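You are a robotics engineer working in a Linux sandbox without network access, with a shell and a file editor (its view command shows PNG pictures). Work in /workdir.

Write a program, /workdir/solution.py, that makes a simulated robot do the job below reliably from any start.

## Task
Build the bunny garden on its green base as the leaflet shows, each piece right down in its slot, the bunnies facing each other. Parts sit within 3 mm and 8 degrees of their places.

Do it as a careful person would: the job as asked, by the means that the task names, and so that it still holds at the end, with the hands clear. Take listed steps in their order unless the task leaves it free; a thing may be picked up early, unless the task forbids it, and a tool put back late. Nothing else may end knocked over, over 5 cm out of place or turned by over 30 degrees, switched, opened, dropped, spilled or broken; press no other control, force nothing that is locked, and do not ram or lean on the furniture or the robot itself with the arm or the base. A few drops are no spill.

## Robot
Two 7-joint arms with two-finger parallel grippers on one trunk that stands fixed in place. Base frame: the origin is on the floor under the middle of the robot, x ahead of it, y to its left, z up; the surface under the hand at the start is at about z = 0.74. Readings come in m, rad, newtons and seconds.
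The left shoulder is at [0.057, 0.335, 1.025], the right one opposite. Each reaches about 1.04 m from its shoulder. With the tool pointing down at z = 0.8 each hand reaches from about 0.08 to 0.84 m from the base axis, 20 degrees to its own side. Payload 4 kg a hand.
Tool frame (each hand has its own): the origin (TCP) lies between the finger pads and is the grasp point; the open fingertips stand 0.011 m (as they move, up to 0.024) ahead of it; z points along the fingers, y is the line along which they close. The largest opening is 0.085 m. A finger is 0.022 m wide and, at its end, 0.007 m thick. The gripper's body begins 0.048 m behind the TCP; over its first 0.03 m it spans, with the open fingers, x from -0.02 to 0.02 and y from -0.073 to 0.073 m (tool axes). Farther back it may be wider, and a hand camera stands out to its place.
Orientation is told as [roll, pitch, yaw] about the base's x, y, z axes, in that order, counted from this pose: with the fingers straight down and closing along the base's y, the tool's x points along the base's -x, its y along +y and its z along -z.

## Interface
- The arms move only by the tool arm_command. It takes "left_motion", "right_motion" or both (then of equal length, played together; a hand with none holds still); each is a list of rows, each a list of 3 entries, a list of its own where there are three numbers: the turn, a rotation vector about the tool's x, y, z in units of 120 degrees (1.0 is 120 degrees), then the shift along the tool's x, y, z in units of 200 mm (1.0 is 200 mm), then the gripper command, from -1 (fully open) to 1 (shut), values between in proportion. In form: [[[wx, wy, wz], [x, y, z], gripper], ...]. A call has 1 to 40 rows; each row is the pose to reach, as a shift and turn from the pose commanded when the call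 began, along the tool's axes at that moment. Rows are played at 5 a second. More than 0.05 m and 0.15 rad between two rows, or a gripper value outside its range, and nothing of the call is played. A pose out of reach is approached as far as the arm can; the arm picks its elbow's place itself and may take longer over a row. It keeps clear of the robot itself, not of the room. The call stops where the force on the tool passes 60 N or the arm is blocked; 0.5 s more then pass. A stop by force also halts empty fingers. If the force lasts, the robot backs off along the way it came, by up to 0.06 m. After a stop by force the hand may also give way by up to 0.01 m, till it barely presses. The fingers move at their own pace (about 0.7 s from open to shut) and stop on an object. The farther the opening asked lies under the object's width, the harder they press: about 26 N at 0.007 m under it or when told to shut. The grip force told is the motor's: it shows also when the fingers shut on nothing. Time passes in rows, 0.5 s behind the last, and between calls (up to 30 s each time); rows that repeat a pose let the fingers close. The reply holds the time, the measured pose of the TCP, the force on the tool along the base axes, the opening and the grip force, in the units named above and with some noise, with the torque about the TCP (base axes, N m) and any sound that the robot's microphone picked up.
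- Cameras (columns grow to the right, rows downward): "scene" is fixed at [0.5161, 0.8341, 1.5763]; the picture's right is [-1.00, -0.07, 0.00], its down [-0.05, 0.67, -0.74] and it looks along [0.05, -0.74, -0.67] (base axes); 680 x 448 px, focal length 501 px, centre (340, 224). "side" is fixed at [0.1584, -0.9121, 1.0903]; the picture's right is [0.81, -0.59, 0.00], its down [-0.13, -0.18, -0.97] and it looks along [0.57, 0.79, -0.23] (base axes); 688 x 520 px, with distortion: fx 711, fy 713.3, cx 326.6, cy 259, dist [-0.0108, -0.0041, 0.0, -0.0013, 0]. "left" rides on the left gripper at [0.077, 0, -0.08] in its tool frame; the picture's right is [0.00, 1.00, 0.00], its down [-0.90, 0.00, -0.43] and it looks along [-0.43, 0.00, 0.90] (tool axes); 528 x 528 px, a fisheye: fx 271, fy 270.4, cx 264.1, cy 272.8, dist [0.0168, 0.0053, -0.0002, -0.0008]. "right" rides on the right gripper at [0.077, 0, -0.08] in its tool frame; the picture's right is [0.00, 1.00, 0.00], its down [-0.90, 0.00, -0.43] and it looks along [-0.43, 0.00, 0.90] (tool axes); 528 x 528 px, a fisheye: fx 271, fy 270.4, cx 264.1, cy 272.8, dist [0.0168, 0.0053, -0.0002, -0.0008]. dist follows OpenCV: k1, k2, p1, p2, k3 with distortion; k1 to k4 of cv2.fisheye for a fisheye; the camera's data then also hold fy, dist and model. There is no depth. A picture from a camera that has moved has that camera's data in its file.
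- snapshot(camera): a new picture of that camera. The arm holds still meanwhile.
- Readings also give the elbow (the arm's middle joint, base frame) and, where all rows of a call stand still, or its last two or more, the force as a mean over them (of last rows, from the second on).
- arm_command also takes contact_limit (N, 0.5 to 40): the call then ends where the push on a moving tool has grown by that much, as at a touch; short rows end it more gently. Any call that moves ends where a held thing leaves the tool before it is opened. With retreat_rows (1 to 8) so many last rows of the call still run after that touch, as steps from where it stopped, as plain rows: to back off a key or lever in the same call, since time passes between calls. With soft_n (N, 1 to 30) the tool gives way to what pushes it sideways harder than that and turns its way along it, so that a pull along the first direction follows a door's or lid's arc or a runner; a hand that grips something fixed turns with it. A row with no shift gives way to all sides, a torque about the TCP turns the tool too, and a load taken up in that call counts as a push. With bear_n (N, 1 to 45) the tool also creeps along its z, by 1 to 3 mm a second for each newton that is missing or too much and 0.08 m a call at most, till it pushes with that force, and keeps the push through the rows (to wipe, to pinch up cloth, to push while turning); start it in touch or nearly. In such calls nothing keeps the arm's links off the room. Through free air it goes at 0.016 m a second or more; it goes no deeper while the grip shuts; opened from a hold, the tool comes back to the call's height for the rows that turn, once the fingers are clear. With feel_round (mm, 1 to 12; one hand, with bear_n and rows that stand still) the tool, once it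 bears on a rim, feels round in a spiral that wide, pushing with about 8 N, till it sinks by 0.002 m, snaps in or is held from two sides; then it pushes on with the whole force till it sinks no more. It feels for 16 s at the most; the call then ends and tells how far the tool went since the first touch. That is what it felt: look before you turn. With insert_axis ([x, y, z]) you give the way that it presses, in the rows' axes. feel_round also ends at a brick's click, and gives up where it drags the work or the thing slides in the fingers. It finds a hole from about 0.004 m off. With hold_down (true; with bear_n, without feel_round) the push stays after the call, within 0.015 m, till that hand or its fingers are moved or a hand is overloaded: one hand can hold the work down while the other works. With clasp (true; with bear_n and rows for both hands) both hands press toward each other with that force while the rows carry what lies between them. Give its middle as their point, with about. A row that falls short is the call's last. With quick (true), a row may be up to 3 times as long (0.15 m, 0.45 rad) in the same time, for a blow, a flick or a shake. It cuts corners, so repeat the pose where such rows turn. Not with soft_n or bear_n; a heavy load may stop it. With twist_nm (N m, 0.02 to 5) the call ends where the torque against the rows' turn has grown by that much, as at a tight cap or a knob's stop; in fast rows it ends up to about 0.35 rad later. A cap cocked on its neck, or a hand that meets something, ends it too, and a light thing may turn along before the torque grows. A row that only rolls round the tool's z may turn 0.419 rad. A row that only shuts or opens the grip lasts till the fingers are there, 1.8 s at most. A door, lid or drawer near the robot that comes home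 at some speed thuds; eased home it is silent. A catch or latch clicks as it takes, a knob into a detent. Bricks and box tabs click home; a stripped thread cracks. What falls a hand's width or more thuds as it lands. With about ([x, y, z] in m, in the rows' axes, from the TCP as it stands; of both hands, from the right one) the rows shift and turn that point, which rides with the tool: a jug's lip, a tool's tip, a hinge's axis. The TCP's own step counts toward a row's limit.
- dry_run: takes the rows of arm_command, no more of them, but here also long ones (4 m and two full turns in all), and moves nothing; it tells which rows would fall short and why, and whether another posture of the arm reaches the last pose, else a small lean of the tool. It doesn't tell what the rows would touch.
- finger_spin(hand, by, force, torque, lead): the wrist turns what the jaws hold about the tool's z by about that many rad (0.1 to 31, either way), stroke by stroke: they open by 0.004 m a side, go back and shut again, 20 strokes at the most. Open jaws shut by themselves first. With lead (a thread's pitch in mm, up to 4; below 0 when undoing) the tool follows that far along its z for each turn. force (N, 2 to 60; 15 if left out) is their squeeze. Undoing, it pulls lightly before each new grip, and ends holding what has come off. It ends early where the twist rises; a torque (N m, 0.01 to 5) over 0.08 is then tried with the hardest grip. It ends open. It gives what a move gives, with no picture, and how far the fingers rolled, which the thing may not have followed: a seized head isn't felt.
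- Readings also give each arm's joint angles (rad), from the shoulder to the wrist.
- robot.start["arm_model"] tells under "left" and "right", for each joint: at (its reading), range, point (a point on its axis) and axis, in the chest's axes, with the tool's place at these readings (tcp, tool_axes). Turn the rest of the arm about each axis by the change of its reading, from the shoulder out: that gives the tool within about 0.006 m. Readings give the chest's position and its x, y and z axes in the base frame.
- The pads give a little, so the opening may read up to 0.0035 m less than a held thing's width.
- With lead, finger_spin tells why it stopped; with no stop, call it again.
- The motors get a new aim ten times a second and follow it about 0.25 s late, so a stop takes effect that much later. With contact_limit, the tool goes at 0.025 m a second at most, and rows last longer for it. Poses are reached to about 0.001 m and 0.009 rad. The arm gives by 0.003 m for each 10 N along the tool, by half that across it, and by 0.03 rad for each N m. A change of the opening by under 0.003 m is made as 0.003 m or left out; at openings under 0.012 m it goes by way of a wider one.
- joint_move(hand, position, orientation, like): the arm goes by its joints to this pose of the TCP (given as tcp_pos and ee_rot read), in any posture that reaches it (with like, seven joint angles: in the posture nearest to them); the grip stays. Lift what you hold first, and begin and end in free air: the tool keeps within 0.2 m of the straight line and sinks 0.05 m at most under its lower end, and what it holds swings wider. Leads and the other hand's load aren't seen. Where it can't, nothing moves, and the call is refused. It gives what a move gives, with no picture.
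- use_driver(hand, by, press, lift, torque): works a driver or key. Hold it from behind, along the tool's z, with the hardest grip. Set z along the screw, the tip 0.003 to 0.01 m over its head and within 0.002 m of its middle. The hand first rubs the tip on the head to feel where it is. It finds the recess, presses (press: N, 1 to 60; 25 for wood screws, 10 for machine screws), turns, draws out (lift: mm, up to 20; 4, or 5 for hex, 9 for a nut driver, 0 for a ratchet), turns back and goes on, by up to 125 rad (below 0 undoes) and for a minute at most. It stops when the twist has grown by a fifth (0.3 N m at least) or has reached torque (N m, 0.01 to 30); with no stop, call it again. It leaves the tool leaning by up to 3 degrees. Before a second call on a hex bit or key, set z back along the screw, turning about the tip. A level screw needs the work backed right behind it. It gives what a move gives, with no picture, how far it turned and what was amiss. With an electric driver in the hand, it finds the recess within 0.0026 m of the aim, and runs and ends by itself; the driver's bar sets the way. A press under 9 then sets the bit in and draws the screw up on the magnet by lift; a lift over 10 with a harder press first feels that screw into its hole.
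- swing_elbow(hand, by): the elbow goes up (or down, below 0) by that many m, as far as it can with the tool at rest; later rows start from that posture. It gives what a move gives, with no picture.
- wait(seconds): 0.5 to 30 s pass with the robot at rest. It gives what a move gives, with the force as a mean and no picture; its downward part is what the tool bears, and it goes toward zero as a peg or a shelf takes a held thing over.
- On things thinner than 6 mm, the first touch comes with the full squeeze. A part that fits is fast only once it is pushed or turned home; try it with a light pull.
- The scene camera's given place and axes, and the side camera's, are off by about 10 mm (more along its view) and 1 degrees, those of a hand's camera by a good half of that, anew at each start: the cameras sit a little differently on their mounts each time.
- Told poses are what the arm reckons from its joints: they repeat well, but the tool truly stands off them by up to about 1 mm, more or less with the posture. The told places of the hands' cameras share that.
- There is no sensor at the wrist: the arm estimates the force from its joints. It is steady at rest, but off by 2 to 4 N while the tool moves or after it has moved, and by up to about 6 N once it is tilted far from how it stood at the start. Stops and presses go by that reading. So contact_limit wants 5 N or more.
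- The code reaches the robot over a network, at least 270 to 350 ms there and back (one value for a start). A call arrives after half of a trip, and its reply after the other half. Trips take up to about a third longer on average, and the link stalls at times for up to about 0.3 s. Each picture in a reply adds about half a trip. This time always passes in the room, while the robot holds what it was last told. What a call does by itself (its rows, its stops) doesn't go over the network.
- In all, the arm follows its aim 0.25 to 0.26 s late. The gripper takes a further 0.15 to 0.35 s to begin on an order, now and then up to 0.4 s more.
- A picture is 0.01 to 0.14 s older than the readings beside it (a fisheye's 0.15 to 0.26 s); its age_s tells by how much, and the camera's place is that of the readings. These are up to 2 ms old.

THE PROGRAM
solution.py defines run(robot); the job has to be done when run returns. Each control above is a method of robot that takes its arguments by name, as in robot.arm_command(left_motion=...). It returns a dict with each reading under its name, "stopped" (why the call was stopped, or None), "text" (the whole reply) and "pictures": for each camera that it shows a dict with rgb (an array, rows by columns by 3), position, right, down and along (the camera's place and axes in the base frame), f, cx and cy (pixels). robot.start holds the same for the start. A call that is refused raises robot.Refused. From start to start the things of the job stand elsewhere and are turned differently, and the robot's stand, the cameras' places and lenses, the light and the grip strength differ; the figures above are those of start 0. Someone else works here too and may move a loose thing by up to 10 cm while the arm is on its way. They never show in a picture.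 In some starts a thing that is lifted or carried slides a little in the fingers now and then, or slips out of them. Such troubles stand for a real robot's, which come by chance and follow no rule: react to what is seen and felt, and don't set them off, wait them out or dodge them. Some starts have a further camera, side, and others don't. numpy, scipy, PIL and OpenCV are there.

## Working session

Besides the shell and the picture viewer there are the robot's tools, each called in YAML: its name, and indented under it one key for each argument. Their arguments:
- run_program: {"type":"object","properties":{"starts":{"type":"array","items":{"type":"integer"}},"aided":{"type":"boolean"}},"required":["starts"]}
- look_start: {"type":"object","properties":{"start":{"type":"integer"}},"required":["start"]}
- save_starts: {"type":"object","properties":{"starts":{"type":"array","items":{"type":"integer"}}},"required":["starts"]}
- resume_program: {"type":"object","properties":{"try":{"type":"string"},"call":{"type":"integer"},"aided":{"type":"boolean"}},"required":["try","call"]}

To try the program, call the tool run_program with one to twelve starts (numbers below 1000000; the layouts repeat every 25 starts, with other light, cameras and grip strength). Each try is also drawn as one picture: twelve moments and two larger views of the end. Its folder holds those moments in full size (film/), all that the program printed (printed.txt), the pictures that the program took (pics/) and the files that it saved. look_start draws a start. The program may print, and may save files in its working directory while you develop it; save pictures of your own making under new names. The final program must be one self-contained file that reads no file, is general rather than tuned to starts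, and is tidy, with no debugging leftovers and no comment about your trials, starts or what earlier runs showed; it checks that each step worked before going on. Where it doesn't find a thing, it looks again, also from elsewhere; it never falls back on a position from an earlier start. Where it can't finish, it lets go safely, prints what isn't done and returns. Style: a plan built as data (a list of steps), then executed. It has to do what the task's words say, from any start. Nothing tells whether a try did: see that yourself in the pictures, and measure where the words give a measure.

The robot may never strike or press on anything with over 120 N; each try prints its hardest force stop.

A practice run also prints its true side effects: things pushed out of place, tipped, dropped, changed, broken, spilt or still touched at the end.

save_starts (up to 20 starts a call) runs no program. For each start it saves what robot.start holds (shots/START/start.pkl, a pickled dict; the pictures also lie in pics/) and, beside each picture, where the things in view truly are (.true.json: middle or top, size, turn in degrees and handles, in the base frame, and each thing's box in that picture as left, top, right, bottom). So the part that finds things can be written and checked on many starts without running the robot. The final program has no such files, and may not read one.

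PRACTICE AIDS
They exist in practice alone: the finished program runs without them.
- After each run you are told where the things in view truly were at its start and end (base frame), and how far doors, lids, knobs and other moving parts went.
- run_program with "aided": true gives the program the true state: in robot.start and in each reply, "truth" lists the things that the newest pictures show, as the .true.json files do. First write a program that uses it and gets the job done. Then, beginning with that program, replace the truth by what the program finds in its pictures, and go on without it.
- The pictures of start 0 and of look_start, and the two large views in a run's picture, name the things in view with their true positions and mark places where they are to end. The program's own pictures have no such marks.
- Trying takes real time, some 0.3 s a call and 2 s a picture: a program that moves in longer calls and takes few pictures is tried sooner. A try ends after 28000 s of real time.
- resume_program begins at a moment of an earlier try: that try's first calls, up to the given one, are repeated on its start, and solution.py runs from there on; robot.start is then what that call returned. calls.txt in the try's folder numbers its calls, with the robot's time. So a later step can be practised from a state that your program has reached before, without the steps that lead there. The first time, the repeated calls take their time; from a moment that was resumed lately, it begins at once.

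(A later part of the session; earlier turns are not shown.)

```bash
cd /workdir && cat src/5_planner.py
```

```text
# ---------------------------------------------------------------- reach

SIDES = {'right': -1, 'left': 1}
SHOULDER = np.array([0.06, 0.33, 1.0248])
UPPER_ARM, FOREARM, HAND_LENGTH, REACH = 0.4208, 0.3143, 0.3095, 0.729
TRAVEL_Z = TABLE_Z + 0.14


def shoulder_of(side):
    return SHOULDER * (1, SIDES[side], 1)


def wrist_of(tool):
    return tool[..., :3, 3] - HAND_LENGTH * tool[..., :3, 2]


def reach_of(side, tool):
    return np.linalg.norm(wrist_of(tool) - shoulder_of(side), axis=-1)


def forearm_of(side, wrist):
    """The way the forearm points, with the elbow high and a little outward."""
    line = wrist - shoulder_of(side)
    length = np.clip(np.linalg.norm(line, axis=-1, keepdims=True), 0.15, REACH)
    along = (UPPER_ARM ** 2 - FOREARM ** 2 + length ** 2) / (2 * length)
    way = unit(line)
    up = unit(Z - way * way[..., 2:])
    elbow = along * way + np.sqrt(UPPER_ARM ** 2 - along ** 2) * (0.94 * up + 0.34 * SIDES[side] * np.cross(up, way))
    return unit(line - elbow)


def wrist_angles(side, tool):
    """The wrist's bend and its roll, which is 0 with the camera on the outer side."""
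    forearm = forearm_of(side, wrist_of(tool))
    x, y, z = (dot(forearm, tool[..., :3, k]) for k in range(3))
    return np.arccos(np.clip(z, -1, 1)), np.arctan2(-y, x)


def strain(side, tool):
    """The cost of holding the tool at a pose; endless where the arm can't."""
    reach, (bend, roll) = reach_of(side, tool), wrist_angles(side, tool)
    fine = (reach < REACH) & (reach > 0.33) & (bend > 0.45) & (bend < 1.95) & (np.abs(roll) < 2.55) & (tool[..., 2, 2] < -0.2)
    cost = 1.5 * ramp(reach, 0.69, REACH) ** 2 + 1.5 * ramp(np.abs(roll), 1.5, 2.55) ** 2 + 1.5 * ramp(bend, 0.9, 0.45) ** 2
    return np.where(fine, cost + ramp(bend, 1.7, 1.95), np.inf)


def within_reach(side, tool, reach=REACH):
    """The pose, leaned about the TCP as far as the arm needs."""
    for _ in range(3):
        excess = reach_of(side, tool) - reach
        if excess > 0:
            axis = np.cross(unit(wrist_of(tool) - shoulder_of(side)), tool[:3, 2])
            tool = turned(tool, -axis * excess / HAND_LENGTH / (axis @ axis), tool[:3, 3])
    return tool


def leaning_tool(position, heading, lean, roll=0.0):
    """A tool that points down, leaned toward a heading; with no roll the camera is on that side."""
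    return pose(position, spin(Z * heading) @ spin(-Y * lean) @ np.diag([1.0, -1, -1]) @ spin(Z * roll))


def sampled(path, step, angle):
    """Poses along a path (a function of 0 to 1) that lie no farther apart than this."""
    count = 1
    while True:
        poses = [path(share) for share in np.linspace(0, 1, count + 1)]
        excess = max(max(np.array(apart(a, b)) / (step, angle)) for a, b in zip(poses, poses[1:]))
        if excess <= 1 or count > 150:
            return poses[1:]
        count = int(np.ceil(count * min(excess, 8)))


def lowest_point(tool, load):
    """The height of the lowest point of the hand and of its load, a thing in the tool frame."""
    corners = hand_shape(20).corners
    return carry(tool, corners if load is None else np.vstack([corners, carry(load.pose, load.shape.corners)]))[:, 2].min()


def raised(side, tool, load=None):
    """The pose straight above at which the hand passes over everything."""
    for _ in range(3):
        tool = within_reach(side, shifted(tool, max(TRAVEL_Z - lowest_point(tool, load), 0) * Z))
    return tool


def crossing(side, start, end, load):
    """A path between two raised poses that keeps the wrist's roll within its range."""
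    rolls = [wrist_angles(side, tool)[1] for tool in (start, end)]

    def path(share):
        wrist = wrist_of(start) + share * (wrist_of(end) - wrist_of(start))
        z = unit(start[:3, 2] + share * (end[:3, 2] - start[:3, 2]))
        y = unit(np.cross(z, forearm_of(side, wrist)))
        tool = pose(wrist + HAND_LENGTH * z, np.c_[np.cross(y, z), y, z] @ spin(Z * np.interp(share, (0, 1), rolls)))
        return raised(side, tool, load)

    return path


# ---------------------------------------------------------------- grasps

@dataclass(eq=False)
class Grasp:
    tool: np.ndarray
    width: float
    cost: float


def spots(*entries):
    """Grip spots (along, height, cost) and their mirror images."""
    return [(side * along, height, cost) for along, height, cost in entries for side in ((1, -1) if along else (1,))]


# Closing axis, width, spots, and how far the fingertips go past a spot; None sets the pads' lowest corner on it.
WALL_GRIPS = [(Y, 6, spots((0, 55, 0), (0, 63, 0.4), (15, 48, 0.1), (22, 40, 0.2), (28, 42, 0.6), (30, 30, 0.6)), (11,))]
TREE_GRIPS = [(Y, 6, spots((0, 96, 0), (19, 78, 0.1), (25, 76, 0.3), (24, 60, 0.3), (31, 70, 0.8)), (11,))]
BUNNY_GRIPS = [(Y, 28, spots((0, 4, 0), (0, 3, 0.2)), (None,)),
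               (X, 44, spots((0, 4, 0.4), (4, 4, 0.5), (7, 4, 1)), (None,))]
GRIPS = {
    'door': WALL_GRIPS, 'window': WALL_GRIPS, 'green tree': TREE_GRIPS, 'pink tree': TREE_GRIPS,
    'black bunny': BUNNY_GRIPS, 'beige bunny': BUNNY_GRIPS,
    'fence': [(Y, 6, spots((0, 40, 0), (21, 40, 0.2), (38, 38, 0.5), (0, 47, 0.5), (21, 47, 0.7), (46, 44, 1), (51, 40, 1.3)), (9,))],
    'roof': [(X, 12, spots((0, 1.5, 0), (14, 1.5, 0.4)), (None,)), (Y, 66, spots((0, 3, 2)), (8,))],
    'carrot': [(Y, 18, spots((0, 29, 0), (3.5, 30, 0.8)), (11, 7, 5))],
    'egg': [(Y, 25.8, spots((0, 27, 0), (3.5, 28, 0.8)), (10, 7))],
}
PAD = 11 * MM


@lru_cache(maxsize=None)
def grasps_of(kind):
    """The grasps of a piece: tool poses in its frame that leave room for the piece itself."""
    grasps = []
    for axis, width, places, depths in GRIPS[kind]:
        hand = hand_shape(round(width + 3))
        for lean, (along, height, cost), depth in product(np.arange(-120, 121, 7.5) * DEG, places, depths):
            ahead = spin(axis * lean) @ -Z
            tip = (along * np.cross(axis, Z) + height * Z) * MM
            if depth is None:
                tip += PAD * (np.abs(np.sin(lean)) * Z + ahead * (1, 1, 0))
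            else:
                tip, cost = tip + depth * MM * ahead, cost + 0.12 * (depths[0] - depth)
            for y in (axis, -axis):
                tool = pose(tip - fingertip(width * MM) * ahead, np.c_[np.cross(y, ahead), y, ahead])
                if hand.nearest(carry(inverse(tool), SHAPES[kind].cloud), 2 * MM) > MM:
                    grasps.append(Grasp(tool, width * MM, cost + lean ** 2 * (2 if kind in BUNNIES else 0.8)))
    return grasps


def leanings(place, most):
    """Poses, with their costs, to which a flat piece may be leaned in the play of its slot."""
    return [(place @ pose((0, 0, 0), spin(X * lean * DEG)), 0.4 * abs(lean) + 0.08 * lean ** 2)
            for lean in range(-most, most + 1, 2)]


def fingers_rise(tool, width, things):
    """How much higher a tool has to stay so that its fingertips don't touch down."""
    tips = carry(tool, hand_shape(round(width / MM)).corners[:32])
    return max((support_height(tips, things) - tips[:, 2]).max() + 0.8 * MM, 0)


def symmetries(kind):
    """Turns about its upright axis after which a piece looks the same."""
    count = 24 if kind in ROUND else 1 if kind in BUNNIES else 2
    return np.array([flat_pose(0, 0, 0, 2 * np.pi * k / count) for k in range(count)])


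AMPLE, LEAST = 10 * MM, 1.5 * MM
FIELD_CORNER, FIELD_SIZE = np.array([-70, 0, -215]), np.array([185, 95, 252])


@lru_cache(maxsize=None)
def hand_field(gap_mm):
    """The distance from the hand in tenths of a millimetre, on a millimetre grid over one half of it."""
    field = np.full(FIELD_SIZE, 100, np.int8)
    for solid in hand_shape(gap_mm).solids:
        low, high = (np.clip((solid.middle + sign * (solid.half + AMPLE)) / MM - FIELD_CORNER, 1 - Y, FIELD_SIZE - 1)
                     for sign in (-1, 1))
        box = tuple(slice(int(a), int(b)) for a, b in zip(low, high))
        x, y, z = (np.float32(cells + corner) for cells, corner in zip(np.ogrid[box], FIELD_CORNER))
        distance = reduce(np.maximum, (a * x + b * y + c * z + d / MM for a, b, c, d in solid.planes))
        field[box] = np.minimum(field[box], np.clip(10 * distance, -100, 100))
    return field


class Obstacles:
    """Tells how much room a hand has among the things; a board may be nearer, the leaflet not so near."""

    def __init__(self, things):
        self.fixtures = [thing for thing in things if thing.kind in FIXTURES]
        self.clouds = [(thing.middle, thing.shape.radius, 3 if thing.kind in FIXTURES else 1,
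                        carry(thing.pose, thing.shape.wires if thing.kind in FIXTURES else thing.shape.cloud))
                       for thing in things if thing.kind != 'leaflet']

    def room(self, tools, gap):
        hand, field = hand_shape(round(gap / MM)), hand_field(round(gap / MM))
        turns, places = tools[:, :3, :3], tools[:, None, :3, 3]
        wires = (hand.wires @ turns.swapaxes(1, 2) + places).reshape(-1, 3)
        room = min(AMPLE, 3 * (wires[:, 2].min() - TABLE_Z))
        for thing in self.fixtures:
            scale = 0.5 if thing.kind == 'leaflet' else 3
            near = wires if thing.kind == 'leaflet' else wires[wires[:, 2] < TABLE_Z + BASE_HEIGHT + AMPLE]
            if room > 0 and len(near):
                room = scale * thing.shape.nearest(carry(inverse(thing.pose), near), room / scale)
        low = wires[wires[:, 2] < max(TRAVEL_Z, wires[:, 2].min() + MM)]
        for middle, radius, scale, points in self.clouds:
            if room > 0 and dot(low - middle, low - middle).min() < (radius + 2 * AMPLE) ** 2:
                local = ((points - places) @ turns).reshape(-1, 3) / MM
                local[:, 1] = np.abs(local[:, 1])
                cells = np.ravel_multi_index((local - FIELD_CORNER + 0.5).astype(int).T, FIELD_SIZE, mode='clip')
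                room = min(room, scale * 0.1 * MM * field.take(cells).min())
        return room

    def cost(self, tools, gap):
        room = self.room(np.array(tools), gap)
        return 5 * (1 - room / AMPLE) ** 3 if room > LEAST else np.inf


@dataclass(eq=False)
class Contact:
    """Where a hand takes or leaves a piece, and the way by which its open fingers come or go."""
    place: np.ndarray
    tool: np.ndarray
    opening: float
    away: np.ndarray
    cost: float


STAND_OFF = 35 * MM
DETOUR, EASY, HOPELESS = 3.0, 7.0, 30.0
# The heights over its seat at which a piece enters a narrow place, and the pieces that it rides on.
GATES = dict.fromkeys(GRIPS, (SLOT_DEPTH,)) | {'roof': (8.5 * MM,), 'pink tree': (113 * MM, 57.5 * MM, SLOT_DEPTH)}
RIDES_ON = {'roof': ('door', 'window'), 'pink tree': ('green tree',)}
PICK_MARGINS, DROP_MARGINS = ((6 * MM, 0), (3.5 * MM, 0.7)), ((4.5 * MM, 0), (3 * MM, 0.3))


class Ends:
    """The ways in which the grasps of a piece can take it, or leave it, at some poses (pose, cost)."""

    def __init__(self, kind, options, things, leaving):
        self.kind, self.things, self.leaving, self.obstacles = kind, things, leaving, Obstacles(things)
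        self.margins = DROP_MARGINS if leaving else PICK_MARGINS
        self.poses = np.array([place @ turn for place, _ in options for turn in symmetries(kind)])
        self.costs = np.repeat([cost for _, cost in options], len(symmetries(kind)))
        self.tried = {}

    def estimates(self, side, grasps, moved=np.eye(4)):
        """Costs for each grasp and pose, as far as they can be told without a look at the obstacles."""
        tools = (moved @ self.poses)[None] @ np.array([grasp.tool for grasp in grasps])[:, None]
        costs = strain(side, tools) + self.costs + 6 * tools[..., 2, 1] ** 2
        if self.leaving:
            tools[..., 2, 3] += GATES[self.kind][0] + 6 * MM
            costs[reach_of(side, tools) > REACH] = np.inf
        return costs

    def at(self, grasp, index):
        """The tool's pose, lifted where the fingertips would touch down first, its cost, and that of the room there."""
        if (grasp, index) not in self.tried:
            tool = self.poses[index] @ grasp.tool
            rise = fingers_rise(tool, grasp.width, self.things) if self.leaving else 0
            tool = shifted(tool, rise * Z)
            tight = self.obstacles.cost([tool], grasp.width + 2 * self.margins[-1][0]) if rise < 8 * MM else np.inf
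            self.tried[grasp, index] = tool, 0.1 * rise / MM, tight
        return self.tried[grasp, index]

    def contact(self, side, grasp, place, tool, cost):
        """The best opening and way in or out, counting the upright part of the way with the piece in the hand."""
        cost += self.obstacles.cost(np.linspace(tool, raised(side, tool, Thing(self.kind, inverse(grasp.tool))), 12), grasp.width) / 2
        best = Contact(place, tool, grasp.width, Z, np.inf)
        for (margin, extra), away in product(self.margins, (-tool[:3, 2], Z)):
            if cost + extra + 0.1 < best.cost:
                if self.kind in FLAT and not self.leaving and tilt_of(place) < 7 * DEG:
                    margin += abs(place[2, 1]) * (grasp.tool[2, 3] - 10 * MM)
                outside = within_reach(side, shifted(tool, STAND_OFF * away))
                tools = [*np.linspace(tool, outside, 6), *np.linspace(outside, raised(side, outside), 8)[1:]]
                total = cost + extra + self.obstacles.cost(tools, grasp.width + 2 * margin)
                best = Contact(place, tool, grasp.width + 2 * margin, away, total) if total < best.cost else best
        return best

    def floor(self, grasp, estimates, limit):
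        """A cost that no contact with this grasp stays under."""
        for index in np.argsort(estimates):
            if estimates[index] >= limit - 0.2:
                break
            limit = min(limit, estimates[index] + sum(self.at(grasp, index)[1:]))
        return limit

    def best(self, side, grasp, estimates, limit):
        """The cheapest contact for a grasp under a limit of cost."""
        best = None
        for index in np.argsort(estimates):
            if estimates[index] >= limit:
                break
            tool, cost, tight = self.at(grasp, index)
            if estimates[index] + cost + tight < limit:
                contact = self.contact(side, grasp, self.poses[index], tool, estimates[index] + cost)
                if contact.cost < limit:
                    best, limit = contact, contact.cost - 0.2
        return best


@dataclass(eq=False)
class Transfer:
    side: str
    piece: Thing
    grasp: Grasp
    pick: Contact
    drop: Contact

    @property
    def cost(self):
        return self.grasp.cost + self.pick.cost + self.drop.cost


def plan_transfer(piece, goals, things, limit):
    """The cheapest way to move a piece to one of the goals (pose, cost) with one grasp, if there is any."""
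    if not goals:
        return None
    others = [thing for thing in things if thing is not piece]
    grasps = grasps_of(piece.kind)
    sources = leanings(piece.pose, 6 if piece.kind in FLAT and tilt_of(piece.pose) < 5 * DEG else 0)
    picks, drops = Ends(piece.kind, sources, others, False), Ends(piece.kind, goals, others, True)
    options = [(grasp.cost + first.min() + second.min(), side, grasp, first, second) for side in SIDES
               for grasp, first, second in zip(grasps, picks.estimates(side, grasps), drops.estimates(side, grasps))]
    best = None
    for estimate, side, grasp, first, second in sorted(options, key=lambda option: option[0]):
        if estimate >= limit:
            break
        floor = drops.floor(grasp, second, limit - grasp.cost - first.min())
        pick = picks.best(side, grasp, first, limit - grasp.cost - floor - 0.01)
        drop = pick and drops.best(side, grasp, second, limit - grasp.cost - pick.cost)
        if drop:
            best = Transfer(side, piece, grasp, pick, drop)
            limit = best.cost - 0.2
    return best


def plan_drop(side, grasp, kind, goals, things):
    """The cheapest way to leave a piece that a hand already holds."""
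    drops = goals and Ends(kind, goals, things, True)
    return drops.best(side, grasp, drops.estimates(side, [grasp])[0], HOPELESS) if drops else None


def free_spots(things, area, count):
    """Points on the table or the tray with room all round, within easy reach."""
    points = np.insert(GRID[area > 0.06][::7], 2, TABLE_Z, axis=1)
    points[:, 2] = support_height(points, things)
    taken = np.vstack([carry(thing.pose, thing.shape.cloud) for thing in things if thing.kind != 'tray'])
    room = cKDTree(taken[:, :2]).query(points[:, :2])[0]
    for step in circle(0, 0, 0.035, 8):
        room[support_height(points + np.r_[step, 0], things) != points[:, 2]] = 0
    costs = np.hypot(points[:, 0] - 0.6, 0.5 * (np.abs(points[:, 1]) - 0.15)) + 4 * np.maximum(0.08 - room, 0)
    chosen = []
    for point in points[room > 0.04][np.argsort(costs[room > 0.04])]:
        if len(chosen) < count and all(np.linalg.norm(point - other) > 0.09 for other in chosen):
            chosen.append(point)
    return chosen


def settled(kind, rotation):
    """The nearest rotation at which a piece rests on a level top."""
    shape = SHAPES[kind]
    faces = ConvexHull(shape.corners - shape.cloud.mean(0)).equations
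    face = faces[np.argmax(faces[:, 3] - (faces[:, :3] @ rotation[2] > -0.8))]
    return spin(turn_between(rotation @ face[:3], -Z)) @ rotation


def resting_places(kind, things, area, rotation=None):
    """Poses at which a piece can be set down meanwhile: upright, or lying much as with this rotation."""
    if kind in FLAT and rotation is None:
        slots = [rack.pose @ slot for rack in things if rack.kind == 'rack'
                 for owner, slot in RACK_SLOTS if owner in (kind, 'fence')]
        return [slot for slot in slots if all(apart(slot, thing.pose)[0] > 0.02 for thing in things if thing.kind in FLAT)]
    yaws = [0] if kind in ROUND and rotation is None else np.arange(0, 360, 30) * DEG
    rotation = np.eye(3) if rotation is None else settled(kind, rotation)
    low = (SHAPES[kind].corners @ rotation[2]).min()
    return [pose(spot - low * Z, spin(Z * yaw) @ rotation) for spot in free_spots(things, area, 4) for yaw in yaws]


def by_way_of(kind, rests, goals, things):
    """The rests as goals, each with the cost of going on from there."""
    if not rests or not goals:
        return []
    grasps, drops, costed = grasps_of(kind), Ends(kind, goals, things, True), []
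    later = {side: drops.estimates(side, grasps) for side in SIDES}

    @lru_cache(maxsize=None)
    def onward(side, index):
        drop = drops.best(side, grasps[index], later[side][index], HOPELESS - DETOUR)
        return grasps[index].cost + drop.cost if drop else np.inf

    for rest in rests:
        picks, best = Ends(kind, [(rest, 0)], things, False), np.inf
        limit = min([HOPELESS - DETOUR] + [cost + 2 for _, cost in costed])
        options = [(grasps[index].cost + row.min() + later[side][index].min(), side, index, row)
                   for side in SIDES for index, row in enumerate(picks.estimates(side, grasps))]
        for estimate, side, index, row in sorted(options, key=lambda option: option[0]):
            if estimate >= limit:
                break
            room = limit - estimate + row.min()
            if picks.floor(grasps[index], row, room) < room:
                pick = picks.best(side, grasps[index], row, limit - onward(side, index))
                if pick:
                    best = pick.cost + onward(side, index)
                    limit = best - 1
        costed += [(rest, DETOUR + best)] if best < np.inf else []
    return costed


# ---------------------------------------------------------------- a second view

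CAMERA, BEST_SIGHT = np.array([0.077, 0, -0.08]), unit(np.array([-0.27, 0, 1]))


def skeleton(side, tool):
    """Points along an arm from its elbow to its hand."""
    wrist = wrist_of(tool)
    return np.vstack([np.linspace(wrist - FOREARM * forearm_of(side, wrist), wrist, 7), np.linspace(wrist, carry(tool, -0.1 * Z), 5)])


def viewpoint(side, start, worker, tools, held, things):
    """The pose from which a free hand best sees, across the fingers, a piece that the worker's tool holds."""
    heading_range = np.arange(-30, 151, 15) * DEG * -SIDES[side]
    options = []
    for heading, distance, lean, roll in product(heading_range, (0.17, 0.22, 0.28), (15, 30, 45), range(-120, 181, 60)):
        position = held.middle - distance * np.array([np.cos(heading), np.sin(heading), 0])
        view = raised(side, leaning_tool(position, heading, lean * DEG, roll * DEG))
        sight = held.middle - carry(view, CAMERA)
        aside = np.arccos(unit(sight) @ view[:3, :3] @ BEST_SIGHT)
        options.append((0.5 * strain(side, view) + 8 * aside ** 2 + 12 * np.linalg.norm(sight)
                        - 6 * abs(unit(sight * (X + Y)) @ tools[0][:3, 1]) + 20 * (unit(sight)[2] + 0.55) ** 2, view))
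    hand, obstacles, best, least = hand_shape(85), Obstacles(things), None, np.inf
    busy = cKDTree(np.vstack([skeleton(worker, tool) for tool in tools]))
    points = carry(held.pose, held.shape.cloud[::len(held.shape.cloud) // 60])
    for cost, view in sorted(options, key=lambda option: option[0]):
        if cost >= least:
            break
        path = [crossing(side, start, view, None)(share) for share in (0.6, 0.8, 1)]
        if all(busy.query(skeleton(side, step))[0].min() > 0.17
               and all(hand.nearest(carry(inverse(tool) @ step, hand.wires), 0.04) > 0.03 for tool in tools) for step in path):
            cost += obstacles.cost(path, 0.085) + 6 * np.mean(cast(carry(view, CAMERA), points, things)[0] > 0)
            best, least = (view, cost) if cost < least else (best, least)
    return best
```

```bash
cd /workdir && cat src/6_arms.py src/7_job.py
```

```text
# ---------------------------------------------------------------- the arms

OPEN, SHUT = 0.085, 0.0
TOUCH, GUARD = 6.0, 10.0


class Mishap(Exception):
    """Something did not go as planned."""


class Arm:
    """One arm with its gripper and camera; aim is the pose last commanded, load a thing in the tool frame."""

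    def __init__(self, robot, side):
        self.robot, self.side, self.reading = robot, side, robot.start
        self.aim, self.opening = self.tool, OPEN
        self.tool_in_camera = inverse(told_camera(robot.start['pictures'][side])) @ self.tool
        self.mount, self.load, self.width = np.eye(4), None, 0.0
        self.home = leaning_tool((0.42, 0.47 * SIDES[side], 1.03), 0, 0)

    @property
    def tool(self):
        rotation = Rotation.from_euler('xyz', self.reading[f'{self.side}_ee_rot']).as_matrix()
        return pose(self.reading[f'{self.side}_tcp_pos'], rotation @ np.diag([-1.0, 1, -1]))

    @property
    def gap(self):
        return self.reading[f'{self.side}_finger_gap']

    @property
    def grasp(self):
        return Grasp(inverse(self.load.pose), self.width, 0)

    def rows(self, poses):
        steps = [inverse(self.aim) @ tool for tool in poses]
        grip = float(np.clip(1 - 2 * self.opening / OPEN, -1, 1))
        return {f'{self.side}_motion': [[(spin_of(step[:3, :3]) / (120 * DEG)).tolist(), (step[:3, 3] / 0.2).tolist(), grip]
                                        for step in steps]}

    def play(self, poses, **options):
        """Moves through the poses, and tells whether the last was reached."""
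        for first in range(0, len(poses), 40):
            part = poses[first:first + 40]
            self.reading = self.robot.arm_command(**self.rows(part), **options)
            distance, angle = apart(self.tool, part[-1])
            reached = not self.reading['stopped'] and distance < 5 * MM and angle < 3 * DEG
            self.aim = part[-1] if reached else self.tool
            if self.load and self.gap < 1.5 * MM:
                kind, self.load = self.load.kind, None
                raise Mishap(f'the {kind} slipped out of the fingers')
            if not reached:
                return False
        return True

    def aim_for(self, target):
        """The pose to command so that the measured pose comes to the target."""
        return target @ inverse(self.tool) @ self.aim

    def line(self, target, step=0.012, **options):
        start, end = self.aim, self.aim_for(target)
        return self.play(sampled(lambda share: within_reach(self.side, blend(start, end, share), 0.733), step, 0.07), **options)

    def settle(self, target, points):
        """Comes to a near pose from above, anew till these points in the tool frame stand where they should."""
        for _ in range(4):
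            end = self.aim_for(target)
            above = turned(shifted(end, 3 * MM * Z), DEG * Z, end[:3, 3])
            self.play(sampled(partial(blend, self.aim, above), 0.008, 0.07) + [end, end])
            errors = carry(self.tool, points) - carry(target, points)
            log('     settle', np.round(np.abs(errors).max(0) / MM, 1))  # DEV
            if np.hypot(errors[:, 0], errors[:, 1]).max() < 0.65 * MM:
                break

    def rise(self):
        if lowest_point(self.aim, self.load) < TRAVEL_Z - 3 * MM:
            self.line(raised(self.side, self.tool, self.load), 0.022)

    def travel(self, target, opening=None):
        """Goes up, and across to the raised pose over the target."""
        self.rise()
        self.opening = self.opening if opening is None else opening
        end = raised(self.side, target, self.load)
        if not self.play(sampled(crossing(self.side, self.aim, end, self.load), 0.045, 0.14) + [end]):
            raise Mishap('an arm could not go its way')

    def lower(self, target):
        """Comes down among the things, feeling for any touch."""
        if not (self.line(target, 0.005, contact_limit=GUARD) or self.line(target, 0.005, contact_limit=TOUCH)):
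            raise Mishap('a hand met something on its way down')

    def grip(self, opening):
        self.opening = opening
        self.play([self.aim] * 2)

    def park(self):
        if apart(self.aim, self.home)[0] > 0.02:
            self.travel(self.home)

    def look(self):
        picture = self.robot.snapshot(camera=self.side)['pictures'][self.side]
        return Shot(picture, told_camera(picture) @ self.tool_in_camera, self.gap, self.mount)


# ---------------------------------------------------------------- the job

@dataclass(eq=False)
class Step:
    """A piece to be set into its seat, a pose in the frame of the base."""
    name: str
    kind: str
    seat: np.ndarray


def seat(x, y, yaw=0, height=0):
    return flat_pose(x * MM, y * MM, BASE_HEIGHT - SLOT_DEPTH + height * MM, yaw * DEG)


def make_plan():
    """The steps of the leaflet in their order."""
    steps = [Step('door wall', 'door', seat(-58, 1)), Step('window wall', 'window', seat(-58, 47)),
             Step('roof', 'roof', seat(-58, 24, height=80)),
             Step('green tree', 'green tree', seat(62, 25)), Step('pink tree', 'pink tree', seat(62, 25, 90)),
             Step('egg', 'egg', seat(6, 21)),
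             Step('black bunny', 'black bunny', seat(-50, -30, 180)), Step('beige bunny', 'beige bunny', seat(68, -55))]
    fences = {'back left': (-55, 75), 'back right': (55, 75), 'left': (-116, 11, 90), 'right': (116, 11, 90)}
    steps += [Step(f'{where} fence', 'fence', seat(*place)) for where, place in fences.items()]
    return steps + [Step(f'carrot {k + 1}', 'carrot', seat(x, -65)) for k, x in enumerate((-90, -57, -24, 9))]


# TCP, heading, lean and roll of the left hand's views; the right hand's are their mirror image.
SURVEY = [((0.62, 0.44, 0.96), 0, 15, 0), ((0.54, 0.27, 0.96), 0, 22, 0), ((0.64, 0.17, 0.96), -15, 15, 60),
          ((0.62, 0.06, 0.92), -30, 12, 90), ((0.57, -0.02, 0.92), -30, 15, 0), ((0.60, 0.02, 0.92), -30, 12, -90),
          ((0.62, 0.27, 0.97), 0, 15, -70)]
SURVEY_SHIFTS = [(0, 0, 0), (0.03, 0.08, -0.01), (-0.07, -0.05, 0.03)]
# Offsets (mm, in the piece's frame) that are tried in turn when a piece lands on the rim of its slot.
NUDGES = [(0, 0), (0, 0), (0.8, 0), (-0.8, 0), (0, 0.8), (0, -0.8), (0, 0), (1.6, 0), (-1.6, 0), (0, 1.6), (0, -1.6)]
MOST_MOVES = 5


def error_from(seat_pose, piece):
    """How far a piece is off a seat, and by what angle, taking its symmetry into account."""
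    relative = inverse(seat_pose) @ piece.pose
    yaw = yaw_of(relative)
    like = yaw if piece.kind in ROUND else 0 if piece.kind in BUNNIES else np.pi * round(yaw / np.pi)
    return apart(flat_pose(0, 0, 0, like), relative)


class Builder:
    """Carries out the steps with both arms."""

    def __init__(self, robot, plan):
        self.plan, self.arms = plan, {side: Arm(robot, side) for side in SIDES}
        self.scene = Scene([(step.kind, step.seat) for step in plan])
        self.arm, self.surveys, self.calibrated = self.arms['right'], 0, set()
        self.focus, self.trusted = None, []

    @property
    def helper(self):
        return next(arm for arm in self.arms.values() if arm is not self.arm)

    def use(self, side):
        """Takes the other arm out of the way."""
        for arm in self.arms.values():
            if arm.side != side:
                arm.park()
        self.arm = self.arms[side]
        return self.arm

    # ------------------------------------------------------------ looking

    def survey(self):
        """Looks over the whole table with both hands, each time from other places."""
        shots, shift = [], SURVEY_SHIFTS[self.surveys % len(SURVEY_SHIFTS)]
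        self.surveys += 1
        for side, sign in SIDES.items():
            arm, own = self.use(side), []
            for position, heading, lean, roll in SURVEY:
                view = leaning_tool(np.add(position, shift) * (1, sign, 1), sign * heading * DEG, lean * DEG, sign * roll * DEG)
                arm.travel(view, None if arm.load else OPEN)
                own.append(arm.look())
            mount = None if side in self.calibrated else calibrate(own)
            if mount is not None:
                arm.mount = mount
                self.calibrated.add(side)
                log('mount', side, np.round(mount[:3, 3] / MM, 1), np.round(spin_of(mount[:3, :3]) * 1000, 1))  # DEV
            shots += own if side in self.calibrated else []
        if shots:
            self.scene.update(shots)
        log_scene(self)  # DEV

    def look_around(self, point):
        """Looks at a point from three sides."""
        side = self.arm.side if self.arm.load or point[1] * SIDES[self.arm.side] > -0.08 else 'left' if point[1] > 0 else 'right'
        arm, shots = self.use(side), []
        way = unit((point - shoulder_of(side)) * (1, 1, 0))
        position = np.r_[(point - 0.03 * way)[:2], TRAVEL_Z + 0.03]
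        position[0] = np.clip(position[0], 0.5, 0.72)
        for roll in np.array([-80, 0, 80]) * DEG * (1 if wrist_angles(side, arm.aim)[1] < 0 else -1):
            arm.travel(leaning_tool(position, np.arctan2(way[1], way[0]), 10 * DEG, roll), None if arm.load else OPEN)
            shots.append(arm.look())
        self.scene.update(shots)
        log_scene(self)  # DEV

    def take_stock(self):
        """Looks again where something went wrong, and farther afield while anything is lacking."""
        if self.focus is not None:
            self.look_around(self.focus)
        self.focus = None
        for _ in SURVEY_SHIFTS:
            if len(self.calibrated) < 2 or any(self.scene.lacking(kind) for kind in COUNTS if kind not in FIXTURES[1:]):
                self.survey()

    def checked_look(self):
        """A picture that shows everything where it is thought to be."""
        shot = self.arm.look()
        doubted = [thing for thing in self.scene.doubted(shot) if thing not in self.trusted]
        if doubted:
            self.focus, self.trusted = doubted[0].middle, self.trusted + doubted
            raise Mishap(f'the {doubted[0].kind} is not where it was')
        return shot

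    # ------------------------------------------------------------ planning

    def seated(self, step):
        """The piece that sits in a step's seat as it should."""
        base = self.scene.one('base')
        for piece in self.scene.all(step.kind) if base else ():
            distance, angle = error_from(base.pose @ step.seat, piece)
            if distance < 2.7 * MM and angle < 6 * DEG:
                return piece
        return None

    def candidates(self, step):
        """The pieces that may go into a seat: the one that is in the way there, else all that are free."""
        place = self.scene.one('base').pose @ step.seat
        free = [piece for piece in self.scene.all(step.kind) if all(self.seated(other) is not piece for other in self.plan)]
        return [piece for piece in free if np.linalg.norm(piece.middle - Thing(step.kind, place).middle) < 0.03] or free

    def destinations(self, step, piece):
        """Lists of goals for a piece, from its seat to ever longer detours."""
        kind, others = step.kind, [thing for thing in self.scene.things if thing is not piece]
        goals = leanings(self.scene.one('base').pose @ step.seat, 4 if kind in FLAT and kind != 'pink tree' else 0)
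        yield goals
        upright = by_way_of(kind, resting_places(kind, others, self.scene.area), goals, others)
        yield upright
        if tilt_of(piece.pose) > 30 * DEG:
            yield by_way_of(kind, resting_places(kind, others, self.scene.area, piece.pose[:3, :3]), goals + upright, others)

    def choose_transfer(self, step):
        best, limit, pieces = None, HOPELESS, self.candidates(step)
        for lists in zip(*[self.destinations(step, piece) for piece in pieces]):
            for piece, goals in zip(pieces, lists):
                transfer = plan_transfer(piece, goals, self.scene.things, limit)
                if transfer:
                    best, limit = (transfer, goals), transfer.cost - 0.2
            if limit < EASY:
                break
        if best is None:
            raise Mishap(f'no way was found to take the {step.kind}')
        return best

    def choose_drop(self, step, goals):
        arm = self.arm
        held = Thing(step.kind, arm.tool @ arm.load.pose)
        for options in chain([goals], self.destinations(step, held)):
            drop = plan_drop(arm.side, arm.grasp, step.kind, options, self.scene.things)
            if drop:
                return drop
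        raise Mishap(f'no way was found to set the {step.kind} down')

    # ------------------------------------------------------------ moving pieces

    def pick(self, transfer):
        arm, piece, pick, width = self.use(transfer.side), transfer.piece, transfer.pick, transfer.grasp.width
        log('PICK', piece.kind, describe(transfer))  # DEV
        self.focus = piece.middle
        outside = within_reach(arm.side, shifted(pick.tool, STAND_OFF * pick.away))
        arm.travel(outside, pick.opening)
        self.checked_look()
        arm.lower(outside)
        standing = tilt_of(piece.pose) < 4 * DEG
        prior = belief((1.5, 1.5, 0.5), (1, 1, 1 if piece.kind in FLAT else 4)) if standing else belief((2, 2, 0.7), (2, 2, 4))
        fit = refine(piece, [arm.look()], self.scene.things, prior)
        shift = Thing(piece.kind, fit.pose).middle - piece.middle
        turn = spin_of(fit.pose[:3, :3] @ piece.pose[:3, :3].T) * (Z if standing else 1)
        log('   seen', round(fit.support, 2), int(fit.length), np.round(shift / MM, 1), np.round(turn / DEG, 1), versus(piece.kind, fit.pose))  # DEV
        if fit.support < GONE and fit.length > 60 or np.linalg.norm(shift) > 5 * MM or np.linalg.norm(turn) > 10 * DEG:
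            raise Mishap(f'the {piece.kind} is not where it was')
        tool = shifted(turned(pick.tool, turn, piece.middle), shift)
        arm.line(shifted(tool, 0.7 * STAND_OFF * pick.away))
        arm.line(tool, 0.003, contact_limit=TOUCH)
        missed = apart(arm.tool, tool)[0] > 3 * MM
        if not missed:
            arm.grip(SHUT)
            missed = not -4 * MM < arm.gap - width < 2.5 * MM
        log('   grip', round(arm.gap / MM, 1), np.round((arm.tool - tool)[:3, 3] / MM, 1))  # DEV
        if missed:
            arm.grip(pick.opening)
            arm.line(outside, 0.008)
            raise Mishap(f'the fingers did not get hold of the {piece.kind}')
        self.scene.things.remove(piece)
        arm.load, arm.width, self.scene.held = Thing(piece.kind, inverse(transfer.grasp.tool)), width, piece.kind
        arm.line(shifted(arm.tool, 0.02 * (pick.place[:3, 2] if piece.kind in FLAT and standing else Z)), 0.006)
        arm.rise()

    def call_helper(self, tool, held):
        """Brings the free hand to where it sees a piece that the other holds with this pose of its tool."""
        helper = self.helper
        helper.park()
        view = viewpoint(helper.side, helper.aim, self.arm.side, [tool, self.arm.tool], held, self.scene.things)
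        log('   view', view is not None and (np.round(view[:3, 3] - held.middle, 2), np.round(wrist_angles(helper.side, view), 1), round(np.arccos(-view[2, 2]) / DEG)))  # DEV
        if view is not None:
            with suppress(Mishap):
                helper.travel(view, OPEN)

    def both_looks(self, board):
        """A picture from each hand, set right by the board."""
        arm, shots = self.arm, [self.arm.look(), self.helper.look()]
        hiders = [shots[0].hand] + ([Thing(arm.load.kind, shots[0].tool @ arm.load.pose)] if arm.load else [])
        if board and not self.scene.align(board, shots, hiders):
            raise Mishap(f'the {board.kind} is not where it was')
        return shots

    def see_load(self, shots):
        """The held piece's pose in the tool frame; the arm notes how it has slid."""
        arm = self.arm
        fit = fit_in_hand(arm.load, shots, self.scene.things)
        log('   held', round(fit.support, 2), int(fit.length), in_hand(arm, shots[0], fit), versus(arm.load.kind, fit.pose))  # DEV
        if fit.support < GONE:
            raise Mishap(f'the {arm.load.kind} cannot be made out in the fingers')
        seen = inverse(shots[0].tool) @ fit.pose
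        change = seen @ inverse(arm.load.pose)
        arm.load.pose = pose(change[:3, 3] * (X + Z), spin(spin_of(change[:3, :3]) * Y)) @ arm.load.pose
        return seen

    def guide_offset(self, kind, shots, hiders):
        """How far the tops of the pieces on which this kind rides stand off their places."""
        offsets = []
        for guide in self.scene.all(*RIDES_ON[kind]):
            slot, fit = self.scene.slot_under(guide), fit_in_slot(guide, shots, self.scene.things + hiders)
            log('   guide', guide.kind, round(fit.support, 2), int(fit.length), slot is not None and np.round((inverse(slot) @ fit.pose)[:3, 3] / MM, 1), round(tilt_of(fit.pose) / DEG, 1))  # DEV
            if slot is None or fit.length > 100 and (fit.support < GONE or apart(slot, fit.pose)[1] > 6 * DEG):
                raise Mishap(f'the {guide.kind} does not stand as it should')
            offsets.append((fit.pose - slot)[:3] @ (0, 0, 1.7 * guide.shape.middle[2], 1) * (X + Y))
        return np.mean(offsets, axis=0)

    def insert(self, place, board):
        """Lowers the piece through each gate over a slot, lined up by sight; false if it needs a new plan."""
        arm, kind, planned = self.arm, self.arm.load.kind, self.arm.load.pose
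        slot, corners = inverse(board.pose) @ place, SHAPES[kind].corners
        gates = GATES[kind] if board.kind == 'base' else (HOLE_DEPTH,)
        foot = np.array([(0, y, 0) for y in (-0.02, 0.02)]) if kind == 'roof' else corners[corners[:, 2] < 2 * MM]
        tries = dict.fromkeys(gates, 0)
        while max(tries.values()) < len(NUDGES):
            shots = self.both_looks(board)
            load, place = self.see_load(shots), board.pose @ slot
            held, up = Thing(kind, shots[0].tool @ load), place[:3, 2]
            heights = carry(inverse(place) @ held.pose, foot)[:, 2] - foot[:, 2]
            tool = place @ inverse(load)
            rise = fingers_rise(tool, arm.width, self.scene.things)
            log('   at', np.round((inverse(place) @ held.pose)[:3, 3] / MM, 1), np.round(spin_of(place[:3, :3].T @ held.pose[:3, :3]) / DEG, 1), 'h %.1f..%.1f rise %.1f' % (heights.min() / MM, heights.max() / MM, rise / MM))  # DEV
            if heights.max() < min(rise + 3 * MM, gates[-1] - 1.2 * MM):
                return True
            if np.any(np.array(apart(inverse(planned), inverse(arm.load.pose))) > (4 * MM, 5 * DEG)):
                return False
            gate = next((gate for gate in gates if heights.max() > gate - 3 * MM), gates[-1])
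            if kind == 'roof' or gate > SLOT_DEPTH:
                tool = shifted(tool, self.guide_offset(kind, shots, [held, shots[0].hand]))
            tool = arm.tool @ inverse(shots[0].tool) @ shifted(tool, place[:3, :2] @ NUDGES[tries[gate]] * MM)
            tries[gate] += 1
            if heights.min() < gate + 2 * MM:
                arm.line(shifted(arm.tool, (gate + 4 * MM - heights.min()) * up), 0.004)
            arm.settle(shifted(tool, (gate + 3 * MM) * up), carry(load, foot))
            end = next((lower + 8 * MM for lower in gates if lower < gate), rise)
            if arm.line(shifted(tool, max(gate - 10 * MM, end) * up), 0.0013, contact_limit=TOUCH) and end < gate - 10 * MM:
                arm.line(shifted(tool, end * up), 0.003, contact_limit=TOUCH)
        raise Mishap(f'the {kind} does not go into its slot')

    def set_down(self, place):
        """Lowers the piece onto a level top; false if it needs a new plan."""
        arm, planned = self.arm, self.arm.grasp.tool
        self.see_load(self.both_looks(None))
        if np.any(np.array(apart(planned, arm.grasp.tool)) > (4 * MM, 5 * DEG)):
            return False
        tool = place @ arm.grasp.tool
        tool = shifted(tool, fingers_rise(tool, arm.width, self.scene.things) * Z)
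        arm.line(shifted(tool, 5 * MM * Z), 0.006)
        arm.line(tool, 0.0013, contact_limit=TOUCH)
        return True

    def put(self, step, goals):
        arm, scene = self.arm, self.scene
        for _ in range(5):
            drop = self.choose_drop(step, goals)
            log('DROP', step.name, describe(drop))  # DEV
            arm.rise()
            self.helper.park()
            arm.travel(drop.tool)
            piece = Thing(step.kind, drop.place)
            self.focus, slotted = piece.middle, scene.slot_under(piece) is not None
            board = min(scene.all('base', 'rack'), key=lambda board: apart(board.pose, drop.place)[0]) if slotted else None
            self.checked_look()
            hover = (GATES[step.kind][0] if slotted and board.kind == 'base' else SLOT_DEPTH) + 14 * MM
            tool = within_reach(arm.side, shifted(drop.place @ arm.grasp.tool, hover * drop.place[:3, 2]))
            self.call_helper(tool, Thing(step.kind, shifted(drop.place, hover / 2 * Z)))
            arm.lower(tool)
            if self.insert(drop.place, board) if slotted else self.set_down(drop.place):
                break
        else:
            raise Mishap(f'the {step.kind} keeps sliding in the fingers')
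        piece.pose = arm.tool @ arm.load.pose
        piece.pose = scene.slot_under(piece, 0.011) if slotted else drop.place
        scene.things.append(piece)
        arm.load = scene.held = None
        arm.grip(drop.opening)
        arm.line(shifted(arm.tool, STAND_OFF * drop.away), 0.007)
        arm.rise()
        shots = self.both_looks(board)
        fit = fit_in_slot(piece, shots, scene.things + [shots[0].hand])
        distance, angle = apart(fit.pose, piece.pose)
        log('   placed', round(fit.support, 2), int(fit.length), np.round((fit.pose - piece.pose)[:3, 3] / MM, 1), round(angle / DEG, 1), versus(piece.kind, fit.pose))  # DEV
        self.helper.park()
        if fit.support < FOUND or distance > 2.2 * MM or angle > 4.5 * DEG:
            raise Mishap(f'the {step.kind} may not stand as it should')
        piece.pose, self.focus = fit.pose, None

    def advance(self, step):
        """Brings a step's piece one move nearer to its seat."""
        goals = []
        try:
            if not self.arm.load:
                transfer, goals = self.choose_transfer(step)
                self.pick(transfer)
            self.put(step, goals)
            self.trusted = []
        except Mishap as mishap:
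            print(f'{step.name}: {mishap}')
            log('MISHAP', step.name, mishap)  # DEV
            if self.scene.held and not self.arm.load:
                self.focus, self.scene.held = self.arm.tool[:3, 3], None
            self.take_stock()

    def build(self):
        """Works through the steps, goes back to any that came undone, and gives those that are left."""
        self.take_stock()
        moves = dict.fromkeys(self.plan, 0)
        checked = False
        while True:
            step = next((step for step in self.plan if not self.seated(step)), None)
            if step and moves[step] < MOST_MOVES:
                moves[step] += 1
                self.advance(step)
                checked = False
            elif step or checked:
                return [step for step in self.plan if not self.seated(step)]
            else:
                self.focus, checked = self.scene.one('base').middle, True
                self.take_stock()

    def finish(self):
        for arm in self.arms.values():
            arm.park()


def run(robot):
    start_log(robot)  # DEV
    builder = Builder(robot, make_plan())
    left = builder.build()
    builder.finish()
    print('Not done: ' + ', '.join(step.name for step in left) if left else 'The bunny garden is built.')
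```

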